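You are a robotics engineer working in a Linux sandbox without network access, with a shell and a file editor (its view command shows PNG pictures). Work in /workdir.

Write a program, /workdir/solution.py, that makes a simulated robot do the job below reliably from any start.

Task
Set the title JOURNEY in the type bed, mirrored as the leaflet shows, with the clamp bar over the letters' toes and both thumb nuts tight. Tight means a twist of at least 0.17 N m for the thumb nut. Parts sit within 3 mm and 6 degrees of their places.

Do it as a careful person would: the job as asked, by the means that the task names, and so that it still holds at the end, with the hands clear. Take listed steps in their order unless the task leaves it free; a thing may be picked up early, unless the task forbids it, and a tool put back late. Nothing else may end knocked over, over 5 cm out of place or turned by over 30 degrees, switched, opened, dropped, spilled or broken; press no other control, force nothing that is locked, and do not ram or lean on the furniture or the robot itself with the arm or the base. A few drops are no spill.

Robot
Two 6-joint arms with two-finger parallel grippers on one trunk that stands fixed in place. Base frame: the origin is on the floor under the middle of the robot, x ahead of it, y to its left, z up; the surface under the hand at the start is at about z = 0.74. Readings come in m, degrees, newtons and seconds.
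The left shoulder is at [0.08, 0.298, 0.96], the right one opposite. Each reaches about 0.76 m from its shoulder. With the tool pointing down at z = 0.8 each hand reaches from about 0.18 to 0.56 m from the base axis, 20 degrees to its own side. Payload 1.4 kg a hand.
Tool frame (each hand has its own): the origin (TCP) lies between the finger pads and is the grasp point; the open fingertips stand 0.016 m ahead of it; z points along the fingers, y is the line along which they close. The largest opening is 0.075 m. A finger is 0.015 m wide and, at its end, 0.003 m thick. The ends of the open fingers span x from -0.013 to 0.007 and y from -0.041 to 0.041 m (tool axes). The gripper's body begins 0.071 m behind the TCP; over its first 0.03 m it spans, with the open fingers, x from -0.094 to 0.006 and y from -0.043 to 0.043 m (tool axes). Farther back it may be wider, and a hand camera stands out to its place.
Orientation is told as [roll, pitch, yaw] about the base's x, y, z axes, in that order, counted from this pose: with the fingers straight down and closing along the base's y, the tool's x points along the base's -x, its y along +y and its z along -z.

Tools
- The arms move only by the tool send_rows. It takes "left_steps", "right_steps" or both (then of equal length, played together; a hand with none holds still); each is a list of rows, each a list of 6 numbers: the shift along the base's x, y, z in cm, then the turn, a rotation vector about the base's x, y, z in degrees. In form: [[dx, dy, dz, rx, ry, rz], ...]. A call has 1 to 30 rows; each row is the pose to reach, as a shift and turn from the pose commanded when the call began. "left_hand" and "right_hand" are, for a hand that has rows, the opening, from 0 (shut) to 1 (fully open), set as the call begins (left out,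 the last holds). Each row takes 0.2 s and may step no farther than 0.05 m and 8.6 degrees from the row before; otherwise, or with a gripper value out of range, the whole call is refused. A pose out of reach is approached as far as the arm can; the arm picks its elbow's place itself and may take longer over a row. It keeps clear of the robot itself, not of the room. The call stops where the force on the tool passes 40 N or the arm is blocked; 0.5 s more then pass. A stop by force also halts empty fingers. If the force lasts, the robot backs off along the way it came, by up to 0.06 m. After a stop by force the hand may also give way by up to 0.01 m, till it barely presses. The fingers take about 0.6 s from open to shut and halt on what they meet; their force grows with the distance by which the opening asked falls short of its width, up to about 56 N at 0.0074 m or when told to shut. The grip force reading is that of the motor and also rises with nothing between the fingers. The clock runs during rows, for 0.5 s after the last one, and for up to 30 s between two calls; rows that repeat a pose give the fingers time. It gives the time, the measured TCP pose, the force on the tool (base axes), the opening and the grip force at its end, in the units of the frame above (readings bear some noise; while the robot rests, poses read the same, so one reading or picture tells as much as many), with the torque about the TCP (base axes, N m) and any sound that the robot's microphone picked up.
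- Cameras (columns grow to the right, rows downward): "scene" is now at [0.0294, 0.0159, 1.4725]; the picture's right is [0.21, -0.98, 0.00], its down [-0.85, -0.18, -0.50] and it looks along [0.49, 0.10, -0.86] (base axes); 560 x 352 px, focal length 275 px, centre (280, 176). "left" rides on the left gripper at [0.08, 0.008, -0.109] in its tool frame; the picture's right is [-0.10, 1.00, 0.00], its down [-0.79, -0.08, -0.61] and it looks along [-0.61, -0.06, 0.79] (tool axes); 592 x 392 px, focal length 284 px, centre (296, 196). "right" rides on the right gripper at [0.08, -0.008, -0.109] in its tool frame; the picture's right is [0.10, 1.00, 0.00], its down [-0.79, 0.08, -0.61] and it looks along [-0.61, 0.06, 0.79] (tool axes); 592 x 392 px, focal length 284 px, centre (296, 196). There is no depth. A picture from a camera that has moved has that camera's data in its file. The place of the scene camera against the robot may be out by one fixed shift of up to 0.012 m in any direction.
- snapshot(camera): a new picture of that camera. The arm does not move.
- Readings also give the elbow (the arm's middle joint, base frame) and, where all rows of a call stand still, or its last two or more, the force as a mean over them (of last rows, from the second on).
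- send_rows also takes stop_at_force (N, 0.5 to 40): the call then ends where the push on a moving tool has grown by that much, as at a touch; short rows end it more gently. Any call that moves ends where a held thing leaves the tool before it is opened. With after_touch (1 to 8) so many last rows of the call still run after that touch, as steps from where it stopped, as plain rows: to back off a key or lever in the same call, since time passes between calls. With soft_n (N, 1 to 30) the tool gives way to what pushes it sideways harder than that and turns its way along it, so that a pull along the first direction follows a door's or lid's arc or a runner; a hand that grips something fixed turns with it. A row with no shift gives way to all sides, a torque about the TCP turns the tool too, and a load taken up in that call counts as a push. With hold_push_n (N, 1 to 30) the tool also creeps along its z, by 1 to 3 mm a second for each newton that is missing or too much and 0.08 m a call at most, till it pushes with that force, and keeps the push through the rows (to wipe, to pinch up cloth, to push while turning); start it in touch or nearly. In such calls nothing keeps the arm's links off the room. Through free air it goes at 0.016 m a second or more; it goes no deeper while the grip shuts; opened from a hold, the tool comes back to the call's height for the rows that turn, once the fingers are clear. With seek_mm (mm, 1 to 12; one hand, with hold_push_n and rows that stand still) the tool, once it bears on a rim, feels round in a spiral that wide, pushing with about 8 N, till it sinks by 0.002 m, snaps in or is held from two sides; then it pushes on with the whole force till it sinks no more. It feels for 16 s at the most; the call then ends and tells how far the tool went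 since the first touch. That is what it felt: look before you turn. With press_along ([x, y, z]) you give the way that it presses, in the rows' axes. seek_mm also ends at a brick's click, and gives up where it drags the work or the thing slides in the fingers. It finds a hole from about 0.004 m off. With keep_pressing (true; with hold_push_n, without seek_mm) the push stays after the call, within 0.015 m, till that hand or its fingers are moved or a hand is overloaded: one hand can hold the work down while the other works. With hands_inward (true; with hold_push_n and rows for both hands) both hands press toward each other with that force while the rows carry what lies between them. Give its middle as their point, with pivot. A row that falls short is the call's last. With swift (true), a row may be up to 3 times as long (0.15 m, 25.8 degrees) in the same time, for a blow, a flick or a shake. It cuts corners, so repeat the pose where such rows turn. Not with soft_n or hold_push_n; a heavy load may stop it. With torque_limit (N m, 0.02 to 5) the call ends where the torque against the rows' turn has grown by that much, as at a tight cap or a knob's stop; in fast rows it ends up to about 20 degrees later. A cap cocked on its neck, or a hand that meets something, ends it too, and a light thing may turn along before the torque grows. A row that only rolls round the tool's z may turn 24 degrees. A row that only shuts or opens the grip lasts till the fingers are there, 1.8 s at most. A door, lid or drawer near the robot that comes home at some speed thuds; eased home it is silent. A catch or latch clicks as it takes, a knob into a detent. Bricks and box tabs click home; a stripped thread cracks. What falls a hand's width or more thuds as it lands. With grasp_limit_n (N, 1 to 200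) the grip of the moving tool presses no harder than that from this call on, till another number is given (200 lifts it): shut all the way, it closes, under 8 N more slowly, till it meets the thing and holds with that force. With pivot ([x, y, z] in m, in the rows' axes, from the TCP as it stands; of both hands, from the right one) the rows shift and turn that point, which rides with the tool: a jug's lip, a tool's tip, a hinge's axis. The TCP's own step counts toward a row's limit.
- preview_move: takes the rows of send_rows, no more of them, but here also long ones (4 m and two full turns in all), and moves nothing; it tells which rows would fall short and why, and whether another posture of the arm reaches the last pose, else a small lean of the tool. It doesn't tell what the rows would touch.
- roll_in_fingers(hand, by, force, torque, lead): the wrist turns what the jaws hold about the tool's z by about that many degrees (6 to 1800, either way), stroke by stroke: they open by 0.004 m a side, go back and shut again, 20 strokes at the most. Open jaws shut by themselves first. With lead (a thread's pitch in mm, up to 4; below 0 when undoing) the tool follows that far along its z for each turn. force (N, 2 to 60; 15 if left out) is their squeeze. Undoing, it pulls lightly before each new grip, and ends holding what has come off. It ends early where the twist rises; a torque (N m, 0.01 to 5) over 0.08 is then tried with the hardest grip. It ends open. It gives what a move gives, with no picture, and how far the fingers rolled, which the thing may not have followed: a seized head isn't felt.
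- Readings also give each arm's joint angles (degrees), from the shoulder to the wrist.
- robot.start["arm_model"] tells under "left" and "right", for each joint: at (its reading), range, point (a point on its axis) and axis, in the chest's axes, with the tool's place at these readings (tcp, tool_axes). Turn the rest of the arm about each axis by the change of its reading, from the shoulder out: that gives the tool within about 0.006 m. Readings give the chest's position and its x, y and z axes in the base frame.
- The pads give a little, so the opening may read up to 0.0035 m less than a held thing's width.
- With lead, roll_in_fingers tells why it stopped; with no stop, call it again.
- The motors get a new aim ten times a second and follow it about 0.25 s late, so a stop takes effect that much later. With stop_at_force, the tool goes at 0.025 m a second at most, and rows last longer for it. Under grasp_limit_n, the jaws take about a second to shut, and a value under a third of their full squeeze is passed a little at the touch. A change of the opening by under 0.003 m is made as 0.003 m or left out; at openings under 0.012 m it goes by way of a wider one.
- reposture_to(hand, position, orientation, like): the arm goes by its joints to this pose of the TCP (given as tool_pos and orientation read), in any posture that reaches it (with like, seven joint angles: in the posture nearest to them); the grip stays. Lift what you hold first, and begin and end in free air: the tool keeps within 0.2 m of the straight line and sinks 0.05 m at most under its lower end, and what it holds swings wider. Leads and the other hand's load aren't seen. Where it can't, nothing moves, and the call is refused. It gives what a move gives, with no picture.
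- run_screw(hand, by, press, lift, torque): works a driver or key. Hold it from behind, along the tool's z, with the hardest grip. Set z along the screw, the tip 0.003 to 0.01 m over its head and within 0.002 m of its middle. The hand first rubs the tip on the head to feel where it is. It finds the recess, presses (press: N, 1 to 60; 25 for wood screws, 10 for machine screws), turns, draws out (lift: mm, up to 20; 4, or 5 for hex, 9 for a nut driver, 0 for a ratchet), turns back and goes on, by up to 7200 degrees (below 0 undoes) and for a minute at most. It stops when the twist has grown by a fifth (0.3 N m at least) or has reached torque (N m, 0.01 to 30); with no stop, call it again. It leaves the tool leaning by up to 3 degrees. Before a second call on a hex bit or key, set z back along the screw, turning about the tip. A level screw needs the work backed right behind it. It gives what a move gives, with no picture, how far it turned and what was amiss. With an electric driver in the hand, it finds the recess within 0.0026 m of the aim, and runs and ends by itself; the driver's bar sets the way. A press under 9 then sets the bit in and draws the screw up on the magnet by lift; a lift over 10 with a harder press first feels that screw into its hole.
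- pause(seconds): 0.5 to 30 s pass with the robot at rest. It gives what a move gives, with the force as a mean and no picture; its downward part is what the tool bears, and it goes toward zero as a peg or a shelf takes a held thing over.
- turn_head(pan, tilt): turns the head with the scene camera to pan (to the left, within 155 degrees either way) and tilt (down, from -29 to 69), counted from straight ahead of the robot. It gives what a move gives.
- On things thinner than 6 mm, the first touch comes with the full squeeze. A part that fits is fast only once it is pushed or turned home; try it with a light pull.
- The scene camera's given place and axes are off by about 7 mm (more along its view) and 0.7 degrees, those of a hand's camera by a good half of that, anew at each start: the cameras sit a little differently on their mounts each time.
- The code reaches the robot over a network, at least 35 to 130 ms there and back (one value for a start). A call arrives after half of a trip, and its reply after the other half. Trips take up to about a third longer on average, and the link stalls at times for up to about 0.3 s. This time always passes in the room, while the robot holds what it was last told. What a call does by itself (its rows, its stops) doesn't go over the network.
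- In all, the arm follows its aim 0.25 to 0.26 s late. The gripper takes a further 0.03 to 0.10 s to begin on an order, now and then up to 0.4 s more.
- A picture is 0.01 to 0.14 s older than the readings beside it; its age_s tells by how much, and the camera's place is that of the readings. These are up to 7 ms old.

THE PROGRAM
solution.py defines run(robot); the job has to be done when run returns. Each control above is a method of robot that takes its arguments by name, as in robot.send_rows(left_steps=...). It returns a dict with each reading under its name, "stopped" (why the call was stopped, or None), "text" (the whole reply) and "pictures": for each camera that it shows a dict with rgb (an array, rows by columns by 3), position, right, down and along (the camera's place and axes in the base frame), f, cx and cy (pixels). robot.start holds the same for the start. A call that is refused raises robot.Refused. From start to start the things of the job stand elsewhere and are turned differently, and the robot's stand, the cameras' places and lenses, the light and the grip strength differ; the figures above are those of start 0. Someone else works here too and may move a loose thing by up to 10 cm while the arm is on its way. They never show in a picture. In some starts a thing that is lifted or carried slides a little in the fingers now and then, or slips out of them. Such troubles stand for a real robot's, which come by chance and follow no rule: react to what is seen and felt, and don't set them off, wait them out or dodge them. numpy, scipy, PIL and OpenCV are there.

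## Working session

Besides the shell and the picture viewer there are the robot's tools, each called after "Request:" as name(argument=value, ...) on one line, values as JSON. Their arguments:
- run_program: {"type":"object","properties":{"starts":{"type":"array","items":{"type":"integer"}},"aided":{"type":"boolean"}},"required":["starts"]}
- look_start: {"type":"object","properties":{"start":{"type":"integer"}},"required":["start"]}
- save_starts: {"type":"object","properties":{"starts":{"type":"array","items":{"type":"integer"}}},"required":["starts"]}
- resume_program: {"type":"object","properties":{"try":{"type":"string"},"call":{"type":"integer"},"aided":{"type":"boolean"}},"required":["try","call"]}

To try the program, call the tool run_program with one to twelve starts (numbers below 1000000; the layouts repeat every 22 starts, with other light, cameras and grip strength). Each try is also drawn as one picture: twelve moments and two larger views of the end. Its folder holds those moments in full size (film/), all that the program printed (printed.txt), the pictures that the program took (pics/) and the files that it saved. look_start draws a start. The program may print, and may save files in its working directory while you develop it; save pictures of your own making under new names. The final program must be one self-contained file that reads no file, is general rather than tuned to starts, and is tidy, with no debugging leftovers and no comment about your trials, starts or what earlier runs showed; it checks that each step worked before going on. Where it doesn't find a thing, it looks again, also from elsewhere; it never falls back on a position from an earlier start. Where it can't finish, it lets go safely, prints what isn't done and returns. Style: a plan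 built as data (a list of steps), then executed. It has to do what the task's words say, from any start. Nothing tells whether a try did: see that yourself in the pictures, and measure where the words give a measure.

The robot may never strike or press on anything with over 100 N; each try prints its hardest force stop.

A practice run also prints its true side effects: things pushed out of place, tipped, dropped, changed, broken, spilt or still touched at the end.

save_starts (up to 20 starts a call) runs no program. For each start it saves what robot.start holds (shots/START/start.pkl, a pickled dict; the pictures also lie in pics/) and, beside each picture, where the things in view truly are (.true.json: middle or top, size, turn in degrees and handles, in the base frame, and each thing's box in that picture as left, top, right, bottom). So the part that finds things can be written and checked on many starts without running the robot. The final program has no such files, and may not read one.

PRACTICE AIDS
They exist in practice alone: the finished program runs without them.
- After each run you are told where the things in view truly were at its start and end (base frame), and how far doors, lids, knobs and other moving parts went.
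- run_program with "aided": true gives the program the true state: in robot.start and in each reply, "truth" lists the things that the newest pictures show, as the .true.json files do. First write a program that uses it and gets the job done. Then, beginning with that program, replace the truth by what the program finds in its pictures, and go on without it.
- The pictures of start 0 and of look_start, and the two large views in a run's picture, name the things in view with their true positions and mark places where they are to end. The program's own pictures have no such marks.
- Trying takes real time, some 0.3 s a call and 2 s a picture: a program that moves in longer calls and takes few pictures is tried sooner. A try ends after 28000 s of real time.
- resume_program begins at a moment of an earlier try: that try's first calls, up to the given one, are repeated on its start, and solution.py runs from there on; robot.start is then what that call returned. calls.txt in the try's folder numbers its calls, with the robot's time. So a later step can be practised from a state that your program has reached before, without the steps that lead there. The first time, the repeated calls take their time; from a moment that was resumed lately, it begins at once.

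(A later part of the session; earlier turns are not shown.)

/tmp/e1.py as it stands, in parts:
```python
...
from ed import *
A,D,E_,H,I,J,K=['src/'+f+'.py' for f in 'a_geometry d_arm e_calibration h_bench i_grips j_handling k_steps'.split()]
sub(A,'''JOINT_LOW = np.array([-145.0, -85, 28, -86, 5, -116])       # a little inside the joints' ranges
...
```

```bash
cd /workdir; cat src/k_steps.py
```

```text
# ---------------------------------------------------------------- the steps of the job

def get_bearings(bench):
    """Finds the bed and the boards, and learns each arm's errors by looking at the bed from many sides."""
    for arm in bench.arms.values():
        arm.place_camera(bench.robot.start["pictures"][arm.side])
    picture = bench.scene_picture()
    bench.overview = Overview(picture, move())
    if not bench.overview.things or bench.overview.things[0].name != "bed":
        raise Trouble("the type bed is not to be seen")
    bench.bed, sightings = bench.overview.things[0], []
    rough = bench.bed.pose
    for side in SIDES:
        arm, been, seen = bench.use(side), [], 0
        while seen < 6:
            if len(been) - seen > 3:
                raise Trouble(f"the {side} camera doesn't find the type bed")
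            tools = np.concatenate([bench.viewpoints(arm, [bench.bed.middle], distance) for distance in (220, 260)])
            joints = inverse(side, tools) * (1, 1, 1, 1, 1, 0.4)
            best = (np.min([length(joints - other) for other in been], 0) if been else
                    np.abs(tools[:, :3, 1] @ rough[:3, 0]) - tools[:, 2, 2]).argmax()
            been.append(joints[best])
            arm.travel(tools[best], gap=FULL_GAP)
            view = arm.view()
            fit = sight_bed(view, arm.tool, bench.bed.pose, 24 if seen else 60, (0,) if sightings else (0, 180))
            if fit.score > BED_SEEN:
                rough = rough @ rz(180 * (fit.pose[:3, 0] @ rough[:3, 0] < 0))
                seen += 1
                sightings.append(Sighting(arm, view, fit))
                arm.place_camera(view.picture)
                bench.bed.pose, misfits = reconcile(list(bench.arms.values()), sightings, rough)
    if np.sort(misfits)[-3] > 6:
        raise Trouble("the sightings of the type bed don't agree")
    bench.bed_home, bench.scene_error = bench.bed.pose, bench.bed.pose @ inv(rough)
    bench.overview = Overview(picture, bench.scene_error)
    bench.boards = [thing for thing in bench.overview.things if thing.name in BOARDS]


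def take_stock(bench):
    """Looks at everything that lies on either side of the bed."""
    spots = bench.overview.spots
    for side in ("right", "left"):
        bench.survey(bench.use(side), spots[SIDES[side] * (spots[:, 1] - bench.bed.middle[1]) > 0])


def slot(name):
    """A letter's place in the bed's frame, in the row that runs from right to left."""
    before = sum(WIDTHS[other] for other in TITLE[:TITLE.index(name)])
    return move(sum(map(WIDTHS.get, TITLE)) / 2 - before - WIDTHS[name] / 2, REAR - 1 - HALF_DEPTH, FLOOR)


NUTS = {"first nut": 1, "second nut": -1}
PLACES = {**{name: slot(name) for name in TITLE}, "bar": move(0, STUD_Y, LEDGE_TOP + 0.3),
          **{key: move(end * STUD_X, STUD_Y, LEDGE_TOP + 0.3 + BAR_THICKNESS) for key, end in NUTS.items()}}


def working_strain(bench, beds):
    """What it costs the arms to reach the row, the bar's knob and the studs with the bed at these poses."""
    def best(side, tools):
        arm, tools = bench.arms[side], beds[:, None] @ np.array(tools)
        return np.minimum((arm.strain(tools) + squeeze(arm.ahead_of_body(tools), 15)).min(1), 50)

    total = sum(best("left", [slot(name) @ move(z=14) @ rz(turn) @ DOWN @ ry(-nod) @ move(z=-TIP)
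                              for turn in (0, 180) for nod in (0, 10, 20, 30)]) for name in "JRY") / 2
    for x, turn in itertools.product((-STUD_X, STUD_X), (0, 60, 120)):
        total += best("right", [move(x, STUD_Y, 46) @ rz(turn + half) @ DOWN for half in (0, 180)]) / 3
    return total


def sweeping_cost(bench, shifts):
    """What it costs to slide the bed by these shifts, for the things that it would meet."""
    rim = at(bench.bed.pose, bench.bed.shape.points[bench.bed.shape.points[:, 2] == FEET][::2] + (0, 0, 6))
    swept = rim + (shifts[:, None] * np.linspace(0, 1, 13)[:, None])[:, :, None]
    costs = np.zeros(len(shifts))
    for thing in bench.boards + bench.loose:
        clear = thing.distance(swept).min(-1)
        costs += np.maximum(0, np.minimum(clear[:, 0], 10) - clear.min(1)) * (0.2 if thing.name in LETTERS else 0.6)
    return costs


def slide_bed(bench, shift, handle, grips):
    """Slides the bed over the table by one of these grips on a handle, given in the bed's frame."""
    def costs(arm):
        tools = bench.bed.pose @ handle @ grips.tool
        leads = move(*shift + 45 * unit(shift)) @ tools
        return (bench.strain(arm, tools, grips.width + OPENING) + grips.cost + arm.strain(move(*shift) @ tools)
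                + np.minimum(squeeze(arm.ahead_of_body(leads), 15), 4)
                + length(np.cross(unit(shift), tools[:, :3, 3] - bench.bed.middle)[:, 2:]) / 25)

    side = min(SIDES, key=lambda side: costs(bench.arms[side]).min())
    arm = bench.use(side)
    if np.isinf(costs(arm).min()):
        raise Trouble("neither hand can get a grip on the type bed")
    grip = grips.pick(costs(arm).argmin())
    arm.travel(bench.bed.pose @ handle @ grip.tool @ move(z=-STANDOFF), gap=grip.width + OPENING)
    if not bench.see_bed(arm.view(), arm):
        bench.find_bed(arm)
        raise Trouble("the type bed isn't where it was")
    tool = bench.bed.pose @ handle @ grip.tool
    arm.reach(tool @ move(z=-22), 1.5)
    arm.reach(tool)
    arm.shut(grip.width, 200)
    bench.bed.pose = level(move(*arm.drag(shift)) @ bench.bed.pose, TABLE)
    arm.let_go()
    bench.find_bed(arm)


def bring_bed_near(bench):
    """Draws the bed to where both arms can work on it."""
    shifts = disc(240, 15)
    for _ in range(7):
        strains = working_strain(bench, np.array([move(*shift) @ bench.bed.pose for shift in shifts]))
        here = strains[length(shifts).argmin()]
        fair = strains <= here
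        costs = strains[fair] + sweeping_cost(bench, shifts[fair]) + length(shifts[fair]) / 100
        if here < costs.min() + 1:
            return
        slide_bed(bench, shifts[fair][costs.argmin()], move(), grips_on("bed"))


def room_for(bench, name):
    """Between which x a letter's middle can lie, given the fences and the letters already set."""
    def edges(names, side):
        return [bench.parts[other].pose[0, 3] + side * WIDTHS[other] / 2 for other in names if other in bench.parts]

    before, after = TITLE.split(name)
    return (max([-POCKET_END] + edges(after, 1)) + WIDTHS[name] / 2,
            min([POCKET_END] + edges(before, -1)) - WIDTHS[name] / 2)


def see_part(bench, view, key):
    """The pose in the bed's frame that a part shows near where it was thought to be, and how sure that is."""
    part = bench.parts[key]
    others = [thing for other, thing in zip(bench.parts, bench.mounted) if other != key]
    trust = belief(3, (3, 3, 1.5)) if key in WIDTHS else belief(3, (0.7, 0.7, 4))
    shifts = disc(4, 1) if key in WIDTHS else disc(1, 1, range(-8, 5))
    fit = view.behind(others + [bench.bed]).search(part.shape, [bench.bed.pose @ part.pose], shifts, trust, 1,
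                                                   (2, 2, 1.5, 1, 1))[0]
    return inv(bench.bed.pose) @ fit.pose, fit.score


def sits(bench, view, key):
    """Whether a part shows in its place, or for a nut on its way down there; if so, its pose is brought up to date."""
    seen, score = see_part(bench, view, key)
    if key in WIDTHS:
        miss = apart(seen @ move(z=FACE), PLACES[key] @ move(z=FACE))
        fine = length(miss[:3]) < 7 and (np.abs(miss[3:]) < (4, 2.8, 4)).all()
        seated = level(seen @ move(z=FACE), FLOOR)
    else:
        miss = apart(seen, PLACES[key])
        fine = tilt(seen) < 5 and length(miss[3:5]) < 3 and miss[5] < (3 if key == "bar" else 9.5)
        seated = move(z=miss[5]) @ PLACES[key]
    if fine and score > 0.62:
        bench.parts[key].pose = seated
    return fine and score > 0.62


def inspect(bench, arm, keys, from_here=True):
    """Makes sure that these parts sit in their places; those that no picture shows so count as loose again."""
    def views():
        if from_here and bench.see_bed(view := arm.view(), arm):
            yield view
        yield from bench.views_of_bed(arm, np.mean([PLACES[key][:3, 3] for key in keys], 0), 190)

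    doubts = 0
    for view in itertools.islice(views(), 3):
        keys = [key for key in keys if not sits(bench, view, key)]
        doubts += 1
        if not keys:
            return
    if not doubts:
        raise Trouble("the type bed is not to be seen")
    for key in keys:
        bench.dismount(key)
    raise Trouble(f"not in place: {', '.join(keys)}")


def leave(bench, arm, key, frame):
    """Lets go of the held part, which is to be at this pose in the bed's frame, and checks that it is."""
    bench.parts[key] = Thing(arm.load.name, frame)
    arm.ease(2)
    arm.let_go()
    inspect(bench, arm, [key])


def check_bed(bench):
    """Looks over what has been set, and clears the bed of anything that is out of place."""
    def strays():
        return [thing for thing in bench.loose if bench.on_bed(thing.middle) and thing.score > 0.65]

    if bench.parts:
        inspect(bench, bench.use("right"), list(bench.parts), from_here=False)
    if any(key in bench.parts for key in NUTS) and not all(key in bench.parts for key in (*TITLE, "bar")):
        raise Trouble("a nut is on while a part under it is out of place")
    if "bar" in bench.parts and not all(name in bench.parts for name in TITLE):
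        bench.dismount("bar")
    if spots := [place for place in [thing.middle for thing in bench.loose] + bench.lost if bench.on_bed(place)]:
        bench.survey(bench.use("right"), np.array(spots) * (1, 1, 0) + (0, 0, TABLE + 25), thorough=True)
    for _ in range(8):
        if not strays():
            return
        clear_away(bench, max(strays(), key=lambda thing: thing.middle[2]))
    raise Trouble("the bed couldn't be cleared")


def set_letter(bench, name, toward):
    """Lowers a letter onto the ledge beside its place and snugs it in, toward one end of the row or neither."""
    arm, goal = fetch(bench, name, [PLACES[name]])
    low, high = room_for(bench, name)
    toward *= high - low > 7
    entry = move({1: high - 3.5, 0: (low + high) / 2, -1: low + 3.5}[toward] - goal[0, 3], -3, BODY) @ goal
    feel_in(bench, arm, entry, np.outer(np.arange(-3, 3.1, 1.5), (1, 0, 0)),
            lambda: held_at(bench, arm)[2, 3] < entry[2, 3] - 5)
    work(bench, arm, [(0, 0, FLOOR + 3 - held_at(bench, arm)[2, 3])])
    for _ in range(3):
        arm.ease(0.5)
        work(bench, arm, [(12 * toward, 0, 0), (7 * toward, 13, 0), (6 * toward, 9, -11)])
        if held_at(bench, arm)[2, 3] < FLOOR + 7 and caught(bench, arm):
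            work(bench, arm, [(8 * toward, 6, -4)])
            return leave(bench, arm, name, move(held_at(bench, arm)[0, 3] - goal[0, 3], 0.5) @ goal)
    raise Trouble(f"the {name} doesn't go down into the bed")


def over_studs(frame):
    return move(z=STUD_TOP - frame[2, 3]) @ frame


def lay_bar(bench):
    """Feels with the bar's holes for the studs and rocks it down onto the toes."""
    def goes_down():
        before, height = np.inf, held_at(bench, arm)[2, 3]
        while LEDGE_TOP + 2 < height < before - 1:
            arm.ease(3)
            work(bench, arm, [(0, 10, 0), (0, -10, 0), (0, 0, -7)])
            before, height = height, held_at(bench, arm)[2, 3]
        return height < LEDGE_TOP + 5

    arm, goal = fetch(bench, "bar", [over_studs(PLACES["bar"]) @ rz(turn) for turn in (0, 180)])
    feel_in(bench, arm, goal, disc(2.2, 1.5), goes_down)
    leave(bench, arm, "bar", PLACES["bar"])


def put_nut(bench, key):
    """Sets a nut, hub down, on the plain tip of its stud."""
    arm, goal = fetch(bench, "nut", [over_studs(PLACES[key]) @ rz(turn) for turn in range(0, 360, 15)])
    feel_in(bench, arm, goal, disc(2.8, 1.4), lambda: caught(bench, arm))
    leave(bench, arm, key, move(z=5) @ PLACES[key])


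def sweep_round(bench, arm, key):
    """The longest clockwise sweep of the hand round a nut, as poses in the bed's frame."""
    tools = np.array([PLACES[key] @ move(z=9 + TIP) @ rz(-turn) @ DOWN for turn in np.arange(0, 720, 7.5)])
    runs, _ = ndimage.label((arm.slack(bench.bed.pose @ tools) > 4) & (arm.ahead_of_body(bench.bed.pose @ tools) > 3))
    if np.bincount(runs, minlength=2)[1:].max() < 8:
        raise Trouble(f"the hand has no room to turn the {key}")
    return tools[runs == 1 + np.bincount(runs)[1:].argmax()]


def twist_home(arm, tool):
    """Turns a nut in small steps with the hardest grip; tells whether it holds against more than the twist asked."""
    arm.follow([tool @ rz(-5)])
    arm.reach(tool @ rz(-5))
    friction = max(0, np.mean([arm.twist(2.5) for _ in range(2)]))
    arm.shut(2 * NUT_RADIUS, 200)
    torques = [arm.twist(2.5) - friction]
    while len(torques) < 14 and min(torques[-2:]) < 1.9 * TIGHT:
        torques.append(arm.twist(2.5) - friction)
    arm.ease()
    arm.loosen()
    return np.sort(torques)[-3:].mean() > 1.4 * TIGHT


def tighten(bench, key):
    """Spins a nut down stroke by stroke till it stops the hand, then twists it tight."""
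    arm = bench.use("right")
    sweep = sweep_round(bench, arm, key)
    arm.travel(bench.bed.pose @ sweep[0] @ move(z=-STANDOFF), gap=2 * NUT_RADIUS + OPENING)
    inspect(bench, arm, [key])
    tools = bench.bed.pose @ sweep
    arm.travel(tools[0] @ move(z=-20))
    arm.reach(tools[0])
    for _ in range(480 // len(tools)):
        arm.shut(2 * NUT_RADIUS)
        free = arm.follow(move(z=-2) @ tools, torque_limit=0.12)
        arm.loosen()
        if not free:
            middle = len(tools) // 2 - 2
            if twist_home(arm, tools[middle]):
                break
            arm.follow(tools[middle::-1])
        else:
            arm.follow(tools[::-1])
    else:
        raise Trouble(f"the {key} doesn't come tight")
    arm.back_off()
    inspect(bench, arm, [key])
    if bench.parts[key].pose[2, 3] > PLACES[key][2, 3] + 3:
        raise Trouble(f"the {key} is stuck before it is down on the bar")


def clear_hands(bench):
    bench.use(None)


class Step(typing.NamedTuple):
    aim: str
    action: typing.Callable
    details: tuple = ()
    part: str = None        # what the step adds to the bed; it is due again if that is later found out of place


PLAN = [
    Step("find the type bed", get_bearings),
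    Step("find the parts", take_stock),
    Step("draw the bed within reach", bring_bed_near),
    Step("have the bed in order", check_bed),
    *(Step(f"set the {name}", set_letter, (name, toward), name)
      for name, toward in zip("JOURYEN", (1, 1, 1, 1, -1, -1, 0))),
    Step("check the row", check_bed),
    Step("lay the clamp bar", lay_bar, (), "bar"),
    Step("check the row under the bar", check_bed),
    *(step for key in NUTS for step in (Step(f"put on the {key}", put_nut, (key,), key),
                                        Step(f"tighten the {key}", tighten, (key,), key))),
    Step("check the whole", check_bed),
    Step("take the hands away", clear_hands),
]
ATTEMPTS = 7


def run(robot):
    bench, finished, failures = Bench(robot), set(), collections.Counter()
    while due := [step for step in PLAN if step not in finished]:
        step = due[0]
        if failures[step] == ATTEMPTS:
            print("Not done:", "; ".join(step.aim for step in due))
            return
        try:
            step.action(bench, *step.details)
            finished.add(step)
        except (Trouble, robot.Refused) as trouble:
            print(f"Trying to {step.aim}: {trouble}.")
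            failures[step] += 1
            recover(bench)
            finished = {step for step in finished if step.action != check_bed}
        finished = {step for step in finished if step.part in (None, *bench.parts)}
    print("Done.")
```

```bash
cd /workdir; sed -i "s#'src/'+f#f#" /tmp/e1.py && python3 /tmp/e1.py && echo ok; cat dev/hooks.py; cat dev/st.py; cat build.sh; cat /tmp/t9.py; cat dev/sum.sh
```

```text
ok

import sys,pickle,time,traceback,os,builtins
np.set_printoptions(suppress=True,linewidth=200)
RESUME=None; STEPS=None
class Spy:
    def __init__(s,robot,n=0): s._r=robot; s.start=robot.start; s.Refused=robot.Refused; s.n=n; s.f=open('trace.txt','w'); s.truth=None
    def note(s,*a): builtins.print('   #',*a,file=s.f,flush=True)
    def __getattr__(s,name):
        fn=getattr(s._r,name)
        def call(**kw):
            short=' '.join(f'{len(v)}r{np.round(v[-1],2).tolist()}' if k.endswith('steps') else f'{k}={round(v,3) if isinstance(v,float) else v}' for k,v in kw.items())
            try: r=fn(**kw)
            except Exception as e:
                builtins.print('EXC',name,short,e,file=s.f,flush=True); raise
            s.n+=1
            if name=='snapshot': s.truth=r.get('truth')
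            side=kw.get('hand') or ('left' if 'left_steps' in kw else 'right')
            head=' | '.join(l for l in r.get('text','').split('\n') if l and not l.startswith(('left_','right_','time_s','chest','head pan','left joints','right joints')))[:420] if name!='snapshot' else ''
            builtins.print(s.n,name,short,*[r.get(side+k) for k in ('_tool_pos','_contact_force','_finger_gap') if side+k in r and name!='snapshot'],head,file=s.f,flush=True)
            return r
        return call
def print(*a):
    builtins.print(*a,f'[{SPY.n}]'); SPY.note('PRINT',*a)
def r1(x): return np.round(x,1).tolist()
def overlay(view,things,tag):
    s=2; im=cv2.resize((255*(np.asarray(view.picture['rgb'])/255.)**.8).astype(np.uint8),None,fx=s,fy=s,interpolation=cv2.INTER_CUBIC)
    for t in things:
        P,_=view.behind([o for o in things if o is not t]).edges_of(t.shape,t.pose)
        for u in view.pixels(P): cv2.circle(im,tuple(np.clip(np.round((u+.5)*s-.5),-9,2000).astype(int).tolist()),0,(0,255,0),-1)
        u=np.clip(view.pixels(t.middle),-999,999)
        if t.score: cv2.putText(im,t.name.replace('letter ','').replace(' wide','')+' %.2f'%t.score,(int(u[0]*s)-20,int(u[1]*s-20*s)),0,0.5,(255,0,255),1)
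    pickle.dump(dict(n=SPY.n,tag=tag,pic={**view.picture,'rgb':cv2.imencode('.png',np.asarray(view.picture['rgb']))[1]},cam=view.camera,free=np.packbits(view.free),things=[(t.name,t.pose,t.score) for t in things],truth=SPY.truth),open('views.pkl','ab'))
    cv2.putText(im,f'{SPY.n} {tag}',(5,25),0,.8,(255,255,0),2); cv2.imwrite(f'dbg_{SPY.n:04d}.jpg',im[...,::-1])
def true_near(p,kind=''):
    T=[t for t in SPY.truth or [] if kind in t['name']]
    if not T: return None
    return min(T,key=lambda t:length(np.array(t['centre'])*1000-p))
def wrap(owner,name,after):
    f=getattr(owner,name) if not isinstance(owner,dict) else owner[name]
    def g(*a,**k):
        r=f(*a,**k); after(r,*a,**k); return r
    if isinstance(owner,dict): owner[name]=g
    else: setattr(owner,name,g)
_search=View.search
def search(self,*a,**k):
    r=_search(self,*a,**k); View.last=r[0]; return r
View.search=search
def scene(b,arm): return b.flat+b.mounted+b.loose+([Thing(arm.load.name,arm.tool@arm.load.pose)] if arm.load else [])
def a_look(view,b,arm,focus=None,thorough=False):
    overlay(view,scene(b,arm),'look'); SPY.note('look',' '.join(f"{t.name.replace('letter ','').replace(' wide','')}:{t.score:.2f}@{t.middle.round().astype(int).tolist()}/{tilt(t.pose):.0f}" for t in b.loose if view.has(t.middle,5) or (focus and same_place(t,focus))))
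wrap(Bench,'look',a_look)
def a_bed(ok,b,view,arm,*a):
    overlay(view,scene(b,arm),'bed'); t=true_near(b.bed.middle,'bed')
    SPY.note('bed',ok,round(View.last.score,2),r1(b.bed.pose[:3,3]),round(heading(b.bed.pose),2),round(tilt(b.bed.pose),2),(t['centre'],t['yaw']) if t else '',
      ('load in bed',r1(apart(inv(b.bed.pose)@arm.tool@arm.load.pose,move()))) if arm.load else '')
wrap(Bench,'see_bed',a_bed)
_see_load=Bench.see_load
def see_load(b,view,arm):
    old=arm.load.pose
    try: _see_load(b,view,arm)
    finally:
        overlay(view,scene(b,arm),'load'); m=at(arm.tool@arm.load.pose,arm.load.shape.middle); t=true_near(m)
        c=move(*arm.load.shape.middle)
        SPY.note('load',arm.load.name,round(View.last.score,2),'change',r1(apart(arm.load.pose@c,old@c)),'gap',round(arm.gap,1),'z',round(m[2],1),t['centre'] if t else '')
Bench.see_load=see_load
wrap(globals(),'plan_grip',lambda r,b,arm,t,c: SPY.note('plan',t.name,'NONE') if r is None else SPY.note('plan',t.name,r1(t.middle),'w',r[1].width,'tilt',round(180-tilt(r[0]@r[1].tool)),'grip',r1(r[1].tool[:3,3]),r1(r[1].tool[:3,2]),'drop',None if r[2] is None else r1(r[2][:3,3])))
wrap(globals(),'see_part',lambda r,b,view,key: (overlay(view,b.flat+[Thing(b.parts[key].name,b.bed.pose@r[0],r[1])],'part'),SPY.note('part',key,r1(apart(r[0]@move(z=FACE*(key in WIDTHS)),PLACES[key]@move(z=FACE*(key in WIDTHS)))),round(r[1],2))))
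wrap(Arm,'reach',lambda r,arm,goal,*a,**k: SPY.note('reach miss',r1(apart(arm.tool,goal)),'lag',r1(apart(arm.aim,arm.read))))
wrap(globals(),'work',lambda r,b,arm,*a: SPY.note('held',r1(apart(held_at(b,arm),rz(180*round(heading(held_at(b,arm))/180)))),'lag',r1(apart(arm.aim,arm.read))))
def save(b,i):
    keep=b.robot; b.robot=None
    for a in b.arms.values(): a.robot=None; a.reply={k:v for k,v in a.reply.items() if k!='pictures'}
    pickle.dump(to_plain(b),open(f'step{i:02d}_call{SPY.n}.pkl','wb'))
    b.robot=keep
    for a in b.arms.values(): a.robot=keep
def to_plain(o):
    if isinstance(o,(Bench,Arm,Thing,Overview)): return ('OBJ',type(o).__name__,{k:to_plain(v) for k,v in vars(o).items() if k!='view'})
    if isinstance(o,list): return [to_plain(x) for x in o]
    if isinstance(o,dict): return {k:to_plain(v) for k,v in o.items()}
    return o
def from_plain(o):
    if isinstance(o,tuple) and len(o)==3 and isinstance(o[0],str) and o[0]=='OBJ':
        x=object.__new__(globals()[o[1]]); vars(x).update(dict(barred=[]) if o[1]=="Arm" else {}); vars(x).update(from_plain(o[2])); return x
    if isinstance(o,list): return [from_plain(x) for x in o]
    if isinstance(o,dict): return {k:from_plain(v) for k,v in o.items()}
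    return o
wrap(globals(),'caught',lambda r,*a: SPY.note('caught',r))
_run=run; _Bench=Bench
wrap(Arm,'twist',lambda r,arm,a: SPY.note('twist',round(r,2),'lag',r1(apart(arm.aim,arm.read)[:3]),'gap',round(arm.gap,1)))
RECHECK=False
class Traced:
    def __init__(s,orig,fn): s.orig,s.fn=orig,fn
    def __call__(s,*a): return s.fn(*a)
    def __eq__(s,o): return o is s.orig or o is s
    def __hash__(s): return id(s)
def run(robot):
    global SPY,PLAN,Bench
    first=0
    if RESUME:
        first,n=int(os.path.basename(RESUME)[4:6]),int(RESUME.split('call')[1][:-4]); SPY=Spy(robot,n)
        b=from_plain(pickle.load(open(RESUME,'rb'))); b.robot=SPY
        for a in b.arms.values(): a.robot=SPY
    else: SPY=Spy(robot); b=Bench(SPY)
    def traced(i,step):
        def action(bench,*a):
            global Bench,BENCH
            BENCH=b; Bench=_Bench; save(b,i); SPY.note('STEP',i,step.aim); step.action(bench,*a)
        return step._replace(action=Traced(step.action,action))
    PLAN=[traced(i,s) for i,s in enumerate(PLAN) if (i>=first or s.action is check_bed and i==3 and RECHECK) and (STEPS is None or i in STEPS)]
    Bench=lambda r:b
    t0=time.time()
    try: _run(SPY)
    except Exception: print(traceback.format_exc()[-900:])
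    Bench=_Bench; save(b,99)
    builtins.print('end; wall',round(time.time()-t0),'cpu',round(time.process_time()))
wrap(Arm,'dab',lambda r,arm,*a: SPY.note('dab',r1(held_at(BENCH,arm)[:3,3])))
wrap(globals(),'reconcile',lambda r,arms,s,rough: SPY.note('calib',round(View.last.score,2),'q',r1(s[-1].joints),'aim',r1(inverse(s[-1].arm.side,s[-1].arm.aim)),'misfit',r1(r[1]),'zero',r1(s[-1].arm.zero),'torque',s[-1].arm.reply[s[-1].arm.side+'_torque']))
import sys,pickle,glob; sys.path.insert(0,'/workdir/dev')
from vw import *
import sol
def from_plain(o):
    if isinstance(o,tuple) and len(o)==3 and isinstance(o[0],str) and o[0]=='OBJ':
        x=object.__new__(getattr(sol,o[1])); x.barred=[]; vars(x).update(from_plain(o[2])); return x
    if isinstance(o,list): return [from_plain(x) for x in o]
    if isinstance(o,dict): return {k:from_plain(v) for k,v in o.items()}
    return o
def bench_at(run,step,k=0):
    f=sorted(glob.glob(f'/workdir/runs/{run}/step{step:02d}_*.pkl'),key=lambda f:int(f.split('call')[1][:-4]))[k]
    return from_plain(pickle.load(open(f,'rb')))
#!/bin/bash
# build.sh [debug tail]
cd /workdir; cat src/*.py > dev/sol.py; cp dev/sol.py solution.py; for f in "$@"; do cat $f >> solution.py; done
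import sys,pickle; sys.path.insert(0,'/workdir/dev')
from st import *
b=bench_at(sys.argv[1],2)
for t in b.flat+b.loose: print(t.name,r1(t.middle),round(heading(t.pose)),round(t.score,2),round(t.evidence))
print([r1(a.zero) for a in b.arms.values()])
xs=np.arange(-210,61,30); ys=np.arange(-240,241,30)
print('     ',*[f'{y+b.bed.pose[1,3]:5.0f}' for y in ys])
for x in xs:
    sh=np.array([(x,y,0.) for y in ys])
    print(f'{x+b.bed.pose[0,3]:5.0f}',*[f'{v:5.1f}' for v in working_strain(b,np.array([move(*s)@b.bed.pose for s in sh]))],' | ',*[f'{v:3.0f}' for v in sweeping_cost(b,sh)])
#!/bin/bash
for r in /workdir/runs/$1_*; do echo "== $(basename $r): dabs $(grep -c '# dab' $r/trace.txt) caughtF $(grep -c 'caught False' $r/trace.txt) plans $(grep -c '# plan' $r/trace.txt)"; done
```

```bash
cd /workdir; cat dev/tr.sh; cat runs/029_start74/printed.txt | tail -20; grep -n "STEP" runs/029_start74/trace.txt | tail -12
```

```text
#!/bin/bash
# tr.sh run from to [grep -v pattern]
awk -v a=$2 -v b=$3 '/^[0-9]+ /{n=$1} n>=a && n<=b' /workdir/runs/$1/trace.txt | grep -v "${4:-snapshot}" | sed -E 's/\(\[0\.[0-9., -]+\], -?[0-9.]+\)//; s/send_rows //; s/; the commanded pose is now the measured one//' | cut -c1-${W:-190}
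Trying to tighten the second nut: the second nut is stuck before it is down on the bar. [672]
Trying to tighten the second nut: the right arm was held up (stopped in row 11 (right hand): the held thing left the tool; the commanded pose is now the measured one). [690]
Done. [742]
end; wall 1600 cpu 69
839:   # STEP 16 put on the second nut
904:   # STEP 17 tighten the second nut
1027:   # STEP 3 have the bed in order
1042:   # STEP 11 check the row
1056:   # STEP 13 check the row under the bar
1070:   # STEP 17 tighten the second nut
1088:   # STEP 3 have the bed in order
1102:   # STEP 11 check the row
1116:   # STEP 13 check the row under the bar
1130:   # STEP 17 tighten the second nut
1188:   # STEP 18 check the whole
1203:   # STEP 19 take the hands away
```

```bash
cd /workdir; cat dev/vw.py; cat runs/029_start83/printed.txt | tail -20; ls shots/0; cat shots/0/pics/*scene.true.json | head -c 1500
```

```text
import sys,pickle,glob,time; sys.path.insert(0,'/workdir/dev')
from sol import *
np.set_printoptions(suppress=True,linewidth=200)
def views(run,tags=None):
    f=open(f'/workdir/runs/{run}/views.pkl','rb')
    while True:
        try: d=pickle.load(f)
        except EOFError: return
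        if tags and d['tag'] not in tags: continue
        d['pic']['rgb']=cv2.imdecode(d['pic']['rgb'],1); v=View(d['pic'],d['cam']); v.free=np.unpackbits(d['free']).reshape(v.free.shape)
        d['things']=[Thing(*t) for t in d['things']]
        yield d,v
def r1(x): return np.round(x,1).tolist()
Trying to set the Y: the Y couldn't be lined up with the bed. [278]
Trying to set the E: the E doesn't go into its place. [435]
Trying to set the E: the left arm was held up (it fell short). [487]
Trying to have the bed in order: not in place: Y. [508]
Trying to set the Y: the Y couldn't be lined up with the bed. [615]
Trying to have the bed in order: not in place: U, R. [636]
Trying to set the R: not in place: R. [716]
Trying to set the R: the left arm was held up (out of reach). [787]
Trying to have the bed in order: not in place: O, U. [808]
Trying to have the bed in order: something keeps the fingers from the U. [824]
Trying to have the bed in order: something keeps the fingers from the U. [843]
Trying to have the bed in order: something keeps the fingers from the U. [862]
Trying to have the bed in order: something keeps the fingers from the U. [881]
Not done: have the bed in order; set the O; set the U; set the R; set the Y; set the E; set the N; check the row; lay the clamp bar; check the row under the bar; put on the first nut; tighten the first nut; put on the second nut; tighten the second nut; check the whole; take the hands away [885]
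end; wall 1620 cpu 123
pics
start.pkl
{"time_s": 0.0, "things": [{"name": "type bed", "centre": [0.434, 0.05, 0.758], "size": [0.234, 0.084, 0.036], "yaw": -65.0, "tilt": 0, "foot_top_z": [0.74, 0.776], "box": [257, 169, 329, 206]}, {"name": "wood letter", "centre": [0.388, 0.272, 0.756], "size": [0.016, 0.032, 0.023], "yaw": 68.0, "tilt": 22, "foot_top_z": [0.74, 0.773], "box": [216, 178, 229, 189]}, {"name": "wood letter", "centre": [0.305, 0.268, 0.752], "size": [0.022, 0.032, 0.023], "yaw": 107.0, "tilt": 0, "foot_top_z": [0.74, 0.763], "box": [210, 204, 220, 216]}, {"name": "wood letter", "centre": [0.511, 0.282, 0.76], "size": [0.02, 0.032, 0.023], "yaw": -59.0, "tilt": 0, "foot_top_z": [0.748, 0.771], "box": [227, 143, 236, 156]}, {"name": "wood letter", "centre": [0.556, 0.197, 0.76], "size": [0.02, 0.032, 0.023], "yaw": 49.0, "tilt": 0, "foot_top_z": [0.748, 0.771], "box": [255, 138, 266, 149]}, {"name": "wood letter", "centre": [0.341, 0.376, 0.752], "size": [0.022, 0.032, 0.023], "yaw": 146.0, "tilt": 0, "foot_top_z": [0.74, 0.763], "box": [179, 185, 191, 198]}, {"name": "wood letter", "centre": [0.55, 0.334, 0.76], "size": [0.018, 0.032, 0.023], "yaw": -140.0, "tilt": 0, "foot_top_z": [0.748, 0.771], "box": [215, 132, 226, 143]}, {"name": "wood letter", "centre": [0.589, 0.26, 0.76], "size": [0.024, 0.032, 0.023], "yaw": 14.0, "tilt": 0, "foot_top_z": [0.748, 0.771], "box": [239, 127, 250, 137]}, {"name": "clamp bar", "centre": [0.44, -0.123, 0.763], "size": [0.226, 0.027, 0.03], "yaw": 2.0, "tilt": 0
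```

```bash
cd /workdir; W=170 dev/tr.sh 029_start74 650 700 | head -90
```

```text
650 13r[-0.08, 0.07, 0.2, 0.45, 2.8, -89.95] torque_limit=0.12 [0.2786, -0.1275, 0.7876] [-0.6, -0.2, -0.9] 0.0227 stopped in row 11 (right hand): the torque grew by the 
651 3r[0.0, 0.0, 0.0, 0.0, 0.0, 0.0] right_hand=0.449 [0.2785, -0.1274, 0.7876] [-0.2, 0.6, -0.1] 0.0336 
652 14r[0.05, 0.05, -0.03, -0.41, -3.29, 103.91] [0.2796, -0.1275, 0.788] [-0.2, 0.0, -0.7] 0.0336 
   # reach miss [0.2, -0.0, -0.0, 0.5, -0.5, 0.7] lag [-0.2, 0.1, 0.0, -0.5, 0.5, -0.7]
653 3r[0.0, 0.0, 0.0, 0.0, 0.08, -2.5] [0.2794, -0.1269, 0.7879] [0.3, 0.3, 0.8] 0.0336 
   # twist 0.02 lag [-0.2, 0.1, -0.6] gap 33.6
654 3r[0.0, 0.0, 0.0, 0.0, 0.08, -2.5] [0.2795, -0.127, 0.7879] [-0.1, 0.6, -0.5] 0.0336 
   # twist 0.01 lag [-0.2, 0.1, -0.5] gap 33.6
655 3r[0.0, 0.0, 0.0, 0.0, 0.0, 0.0] grasp_limit_n=200 right_hand=0.0 [0.2795, -0.1271, 0.7879] [-0.3, 0.1, -0.3] 0.0232 
656 3r[0.0, 0.0, 0.0, 0.0, 0.08, -2.5] [0.2796, -0.1269, 0.7881] [0.3, -1.0, -0.2] 0.023 
   # twist -0.05 lag [-0.3, -0.0, -0.7] gap 23.0
657 3r[0.0, 0.0, 0.0, 0.0, 0.08, -2.5] [0.2802, -0.1263, 0.788] [-0.4, 1.1, 0.6] 0.0224 
   # twist -0.09 lag [-0.3, 0.2, -0.1] gap 22.4
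658 3r[0.0, 0.0, 0.0, 0.0, 0.08, -2.5] [0.2807, -0.1265, 0.788] [1.1, 0.5, -0.3] 0.0224 
   # twist -0.02 lag [-0.2, 0.3, -0.9] gap 22.4
659 3r[0.0, 0.0, 0.0, 0.0, 0.08, -2.5] [0.2809, -0.1267, 0.788] [0.7, -0.8, 0.5] 0.0221 
   # twist 0.06 lag [-0.2, 0.3, -1.6] gap 22.1
660 3r[0.0, 0.0, 0.0, 0.0, 0.08, -2.5] [0.2811, -0.1268, 0.788] [-0.1, -0.2, 1.4] 0.0221 
   # twist 0.16 lag [-0.1, 0.3, -1.9] gap 22.1
661 3r[0.0, 0.0, 0.0, 0.0, 0.08, -2.5] [0.2812, -0.1269, 0.7881] [0.3, 0.5, 0.7] 0.0221 
   # twist 0.15 lag [-0.1, 0.4, -2.3] gap 22.1
662 3r[0.0, 0.0, 0.0, 0.0, 0.08, -2.5] [0.2813, -0.1271, 0.7881] [-0.4, -0.8, 1.4] 0.0221 
   # twist 0.18 lag [-0.1, 0.4, -2.4] gap 22.1
663 3r[0.0, 0.0, 0.0, 0.0, 0.08, -2.5] [0.2814, -0.1272, 0.7882] [0.4, -1.7, 0.2] 0.0221 
   # twist 0.23 lag [-0.2, 0.2, -2.5] gap 22.1
664 3r[0.0, 0.0, 0.0, 0.0, 0.08, -2.5] [0.2813, -0.1274, 0.7882] [1.9, -0.8, 1.7] 0.0221 
   # twist 0.28 lag [-0.1, 0.3, -2.9] gap 22.1
665 3r[0.0, 0.0, 0.0, 0.0, 0.08, -2.5] [0.2814, -0.1275, 0.7883] [0.0, -0.1, 0.8] 0.0221 
   # twist 0.28 lag [-0.1, 0.2, -3.2] gap 22.1
666 3r[0.0, 0.0, 0.0, 0.0, 0.08, -2.5] [0.2812, -0.1275, 0.7883] [1.0, -1.5, 0.8] 0.0221 
   # twist 0.34 lag [-0.1, 0.6, -3.6] gap 22.1
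667 3r[0.0, 0.0, 0.0, 0.0, 0.08, -2.5] [0.2813, -0.1276, 0.7884] [1.2, -0.8, 1.9] 0.0221 
   # twist 0.39 lag [-0.1, 0.6, -3.8] gap 22.1
668 3r[0.0, 0.0, 0.0, 0.0, 0.08, -2.5] [0.2813, -0.1276, 0.7885] [1.3, -1.1, 0.8] 0.0221 
   # twist 0.42 lag [-0.1, 0.7, -4.1] gap 22.1
669 1r[0.22, -0.06, 0.12, 0.05, -0.66, 4.05] [0.2811, -0.1273, 0.7885] [0.8, -0.2, -1.0] 0.0221 
670 3r[0.0, 0.0, 0.0, 0.0, 0.0, 0.0] right_hand=0.441 [0.2811, -0.1274, 0.7885] [-0.1, 0.1, 0.6] 0.033 
671 5r[-0.05, 0.01, 4.53, 0.0, 0.0, 0.4] [0.281, -0.1277, 0.8315] [-0.4, -0.4, -0.4] 0.033 
   # bed True 0.73 [358.5, -74.2, 736.7] 25.32 0.12  
   # part second nut [0.8, 0.9, -0.0, -1.1, 0.3, 3.3] 0.82
   # PRINT Trying to tighten the second nut: the second nut is stuck before it is down on the bar.
673 pause seconds=0.5 [0.281, -0.1277, 0.8315] [0.4, 0.2, -0.2] 0.033 
674 1r[0.09, 0.07, -0.04, 0.06, 0.08, 0.0] [0.2217, 0.5307, 0.9492] [-0.9, -0.1, 0.3] 0.0364 
675 pause seconds=0.5 [0.2811, -0.1277, 0.8315] [0.0, 0.6, -0.8] 0.033 
676 1r[0.03, -0.02, -0.23, -0.23, 0.28, -0.0] [0.2816, -0.128, 0.8318] [-0.3, -1.1, 0.3] 0.033 
   # STEP 3 have the bed in order
677 15r[5.2, 4.28, -0.21, -0.14, -2.47, 88.16] [0.3324, -0.0848, 0.8301] [-0.8, -1.0, -0.5] 0.033 
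678 6r[1.62, 3.22, -1.21, 0.06, -0.76, 27.13] [0.3494, -0.0539, 0.8187] [-0.6, -1.1, 0.2] 0.033 
   # bed True 0.69 [357.8, -73.4, 739.2] 25.57 0.26  
   # part J [1.3, 0.1, 1.3, 1.0, 0.2, 0.0] 0.82
   # part O [1.6, -0.1, -0.3, 0.5, 0.0, 1.1] 0.8
   # part U [1.7, 1.1, 0.4, 0.0, -0.1, 1.2] 0.84
   # part R [2.7, -0.1, 0.9, -0.1, 0.9, -0.7] 0.77
   # part Y [2.2, -1.3, -1.1, -1.6, 0.4, -0.1] 0.82
   # part E [1.7, 0.3, -0.0, -1.7, 0.0, 0.7] 0.81
   # part N [3.2, -0.9, 0.2, -0.5, 0.7, -1.2] 0.84
   # part bar [0.4, -0.2, -0.3, -0.2, -0.2, 1.3] 0.8
   # part first nut [0.2, -0.1, -0.0, -0.1, -0.2, -0.2] 0.89
   # part second nut [-0.6, -0.5, -0.0, 0.6, -0.7, 0.9] 0.86
   # STEP 11 check the row
680 5r[-0.07, 0.08, 0.25, -0.0, 0.01, 0.0] [0.3497, -0.053, 0.8201] [0.0, -0.1, 0.6] 0.033 
   # bed True 0.68 [357.5, -73.2, 738.7] 25.08 0.11  
   # part J [1.6, 0.8, 0.3, 0.7, 0.2, 0.9] 0.81
   # part O [2.4, -0.3, 0.8, 1.0, 0.5, 0.4] 0.8
   # part U [1.1, -1.0, 0.4, 0.2, -0.5, 2.2] 0.77
   # part R [3.0, -0.7, 0.9, 0.1, 0.6, -0.3] 0.77
   # part Y [2.9, -0.7, -0.8, -1.7, -0.0, -0.0] 0.78
   # part E [1.4, 1.5, 0.4, -1.5, -0.5, 1.3] 0.81
   # part N [4.0, 1.1, 0.0, -0.5, 0.7, -1.8] 0.86
   # part bar [0.5, 0.4, 0.1, 0.0, -0.5, 1.6] 0.77
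   # part first nut [0.0, 0.5, 0.0, 0.0, 0.1, 0.0] 0.89
   # part second nut [0.0, -0.0, -0.0, 0.1, -1.2, 0.7] 0.87
   # STEP 13 check the row under the bar
682 5r[-0.03, 0.02, -0.05, -0.0, 0.0, 0.0] [0.3494, -0.0527, 0.8202] [-0.3, -1.0, -0.8] 0.033 
   # bed True 0.68 [357.4, -73.3, 738.9] 25.11 0.09  
   # part J [1.4, 1.6, -0.0, 0.9, 0.2, 0.8] 0.82
   # part O [2.2, 0.0, 0.3, 0.9, 0.4, 0.6] 0.8
   # part U [1.2, -0.8, 0.0, 0.2, -0.4, 2.1] 0.78
   # part R [3.1, 1.1, 0.4, 0.1, 0.8, -0.7] 0.78
   # part Y [2.8, -1.0, -0.9, -1.6, -0.1, 0.0] 0.81
   # part E [1.9, 2.0, 0.4, -1.6, -0.2, 0.5] 0.8
   # part N [4.0, 2.0, 0.4, -0.5, 0.8, -2.2] 0.88
   # part bar [0.3, 0.2, 0.1, 0.2, -0.5, 1.6] 0.76
   # part first nut [0.1, 0.5, 0.0, -0.0, 0.2, 0.1] 0.89
   # part second nut [1.1, -0.1, -0.0, 0.1, -0.8, 0.3] 0.86
   # STEP 17 tighten the second nut
684 10r[-7.12, -7.14, 1.36, -0.04, 0.08, -4.89] right_hand=0.48 [0.2784, -0.1227, 0.832] [0.3, -0.3, -0.5] 0.0361 
   # bed True 0.73 [357.6, -74.5, 738.3] 25.31 0.02  
   # part second nut [1.3, -0.1, -0.0, 0.5, -0.0, 0.5] 0.89
686 5r[0.06, -0.16, -2.0, 0.05, 0.08, 0.21] [0.2784, -0.1233, 0.8146] [-0.3, -0.5, 0.7] 0.0361 
```

```bash
cd /workdir; grep -n "# bed" runs/029_start83/trace.txt | awk -F'load in' '{print $1}' | cut -c1-90 | sed -n 1,70p | awk 'NR>8'
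```

```text
226:   # bed True 0.75 [353.9, -77.4, 746.3] 176.17 0.03 ([0.344, -0.069, 0.758], 177.0) 
250:   # bed True 0.77 [355.7, -77.6, 746.0] 176.66 0.04 ([0.344, -0.069, 0.758], 177.0) (
256:   # bed True 0.76 [356.6, -76.6, 745.9] 176.88 0.04 ([0.344, -0.069, 0.758], 177.0) (
261:   # bed True 0.61 [357.1, -76.5, 745.9] 176.89 0.04 ([0.344, -0.069, 0.758], 177.0) (
285:   # bed True 0.75 [356.0, -77.1, 746.2] 176.49 0.02 ([0.344, -0.069, 0.758], 177.0) 
335:   # bed True 0.78 [355.7, -77.5, 745.9] 176.66 0.12 ([0.344, -0.069, 0.758], 177.0) (
340:   # bed True 0.8 [355.3, -77.7, 745.8] 176.66 0.16 ([0.344, -0.069, 0.758], 177.0) ('
345:   # bed True 0.52 [356.5, -77.2, 746.1] 176.81 0.17 ([0.344, -0.069, 0.758], 177.0) (
371:   # bed True 0.79 [354.9, -77.6, 746.2] 176.55 0.04 ([0.344, -0.069, 0.758], 177.0) 
396:   # bed True 0.7 [355.2, -78.4, 746.4] 176.82 0.05 ([0.344, -0.069, 0.758], 177.0) ('
401:   # bed True 0.53 [357.3, -78.1, 744.8] 176.78 0.08 ([0.344, -0.069, 0.758], 177.0) (
407:   # bed True 0.56 [365.4, -77.5, 741.0] 177.25 0.04 ([0.344, -0.069, 0.758], 177.0) (
413:   # bed True 0.61 [358.4, -76.6, 744.7] 177.01 0.09 ([0.344, -0.069, 0.758], 177.0) (
419:   # bed True 0.54 [360.7, -78.6, 744.4] 177.26 0.06 ([0.344, -0.069, 0.758], 177.0) (
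426:   # bed True 0.63 [357.0, -77.7, 745.8] 176.89 0.16 ([0.344, -0.069, 0.758], 177.0) (
447:   # bed True 0.78 [351.8, -75.1, 737.6] 176.93 0.28 ([0.344, -0.069, 0.758], 177.0) 
474:   # bed True 0.54 [358.9, -78.1, 745.4] 177.04 0.12 ([0.344, -0.069, 0.758], 177.0) (
482:   # bed True 0.73 [357.0, -77.1, 746.3] 177.04 0.06 ([0.344, -0.069, 0.758], 177.0) (
488:   # bed True 0.62 [355.4, -78.1, 746.5] 176.84 0.08 ([0.344, -0.069, 0.758], 177.0) (
494:   # bed True 0.52 [355.1, -78.5, 746.6] 176.84 0.03 ([0.344, -0.069, 0.758], 177.0) (
519:   # bed True 0.78 [356.0, -78.4, 746.8] 176.65 0.06 ([0.344, -0.069, 0.758], 177.0) 
596:   # bed True 0.78 [355.8, -78.0, 746.0] 176.85 0.01 ([0.344, -0.069, 0.758], 177.0) (
601:   # bed True 0.55 [356.2, -77.4, 746.2] 176.97 0.05 ([0.344, -0.069, 0.758], 177.0) (
626:   # bed True 0.53 [363.2, -76.9, 742.4] 176.74 0.07 ([0.344, -0.069, 0.758], 177.0) (
631:   # bed True 0.53 [362.1, -76.5, 742.7] 176.8 0.03 ([0.344, -0.069, 0.758], 177.0) ('
657:   # bed True 0.61 [363.0, -76.3, 742.8] 176.76 0.08 ([0.344, -0.069, 0.758], 177.0) (
697:   # bed True 0.77 [351.7, -75.8, 737.7] 176.84 0.19 ([0.344, -0.069, 0.758], 177.0) 
727:   # bed True 0.82 [355.6, -78.4, 746.3] 176.74 0.07 ([0.344, -0.069, 0.758], 177.0) (
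732:   # bed True 0.67 [357.0, -78.1, 746.4] 176.84 0.04 ([0.344, -0.069, 0.758], 177.0) (
737:   # bed True 0.78 [357.3, -77.9, 746.7] 176.95 0.05 ([0.344, -0.069, 0.758], 177.0) (
781:   # bed True 0.77 [351.6, -75.9, 737.5] 176.83 0.22 ([0.344, -0.069, 0.758], 177.0) 
789:   # bed True 0.78 [351.6, -75.5, 737.8] 176.84 0.2 ([0.344, -0.069, 0.758], 177.0) 
793:   # bed True 0.77 [351.6, -75.4, 737.7] 176.81 0.2 ([0.344, -0.069, 0.758], 177.0) 
803:   # bed True 0.73 [351.1, -75.0, 737.5] 176.83 0.3 ([0.344, -0.069, 0.758], 177.0) 
910:   # bed False 0.42 [351.1, -75.0, 737.5] 176.83 0.3 ([0.344, -0.069, 0.758], 177.0) (
914:   # bed True 0.76 [354.4, -76.9, 745.3] 176.58 0.02 ([0.344, -0.069, 0.758], 177.0) (
922:   # bed False 0.47 [354.4, -76.9, 745.3] 176.58 0.02 ([0.344, -0.069, 0.758], 177.0) 
926:   # bed True 0.76 [355.8, -75.5, 745.3] 176.79 0.08 ([0.344, -0.069, 0.758], 177.0) (
934:   # bed True 0.49 [362.1, -78.4, 744.7] 177.95 0.17 ([0.344, -0.069, 0.758], 177.0) (
939:   # bed False 0.47 [362.1, -78.4, 744.7] 177.95 0.17 ([0.344, -0.069, 0.758], 177.0) 
943:   # bed True 0.75 [355.8, -75.7, 745.5] 176.88 0.05 ([0.344, -0.069, 0.758], 177.0) (
951:   # bed True 0.56 [359.7, -77.0, 745.0] 176.91 0.08 ([0.344, -0.069, 0.758], 177.0) (
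972:   # bed True 0.78 [351.4, -75.4, 737.7] 176.9 0.26 ([0.344, -0.069, 0.758], 177.0) 
979:   # bed True 0.76 [351.6, -75.2, 737.8] 176.9 0.25 ([0.344, -0.069, 0.758], 177.0) 
984:   # bed True 0.77 [351.8, -75.3, 737.8] 176.87 0.26 ([0.344, -0.069, 0.758], 177.0) 
995:   # bed True 0.75 [351.8, -75.0, 738.1] 176.91 0.34 ([0.344, -0.069, 0.758], 177.0) 
1023:   # bed True 0.78 [354.2, -77.9, 745.6] 176.36 0.15 ([0.344, -0.069, 0.758], 177.0) 
1028:   # bed True 0.78 [354.2, -77.8, 745.7] 176.39 0.18 ([0.344, -0.069, 0.758], 177.0) 
1033:   # bed True 0.78 [354.4, -78.1, 745.8] 176.36 0.21 ([0.344, -0.069, 0.758], 177.0) 
1061:   # bed True 0.78 [354.7, -77.2, 746.3] 176.33 0.13 ([0.344, -0.069, 0.758], 177.0) 
1082:   # bed True 0.53 [358.5, -77.9, 745.6] 176.87 0.33 ([0.344, -0.069, 0.758], 177.0) 
1087:   # bed True 0.51 [357.6, -76.6, 746.0] 176.95 0.14 ([0.344, -0.069, 0.758], 177.0) 
1093:   # bed True 0.62 [360.4, -76.8, 744.7] 176.89 0.29 ([0.344, -0.069, 0.758], 177.0) 
1118:   # bed True 0.74 [355.6, -77.7, 746.0] 176.58 0.09 ([0.344, -0.069, 0.758], 177.0) 
1123:   # bed True 0.57 [351.3, -79.8, 742.6] 176.15 0.01 ([0.344, -0.069, 0.758], 177.0) 
1127:   # bed True 0.54 [351.2, -79.6, 742.5] 176.09 0.06 ([0.344, -0.069, 0.758], 177.0) 
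1140:   # bed True 0.76 [351.2, -74.9, 737.6] 176.91 0.21 ([0.344, -0.069, 0.758], 177.0) 
1197:   # bed True 0.61 [355.7, -78.4, 745.2] 176.4 0.12 ([0.344, -0.069, 0.758], 177.0) (
1202:   # bed True 0.76 [358.9, -77.7, 744.9] 176.72 0.08 ([0.344, -0.069, 0.758], 177.0) 
1207:   # bed True 0.76 [359.1, -78.2, 745.3] 176.69 0.07 ([0.344, -0.069, 0.758], 177.0) 
1215:   # bed True 0.74 [359.5, -78.1, 745.9] 176.76 0.07 ([0.344, -0.069, 0.758], 177.0) 
1258:   # bed True 0.76 [351.4, -75.4, 737.5] 176.89 0.3 ([0.344, -0.069, 0.758], 177.0) 
```

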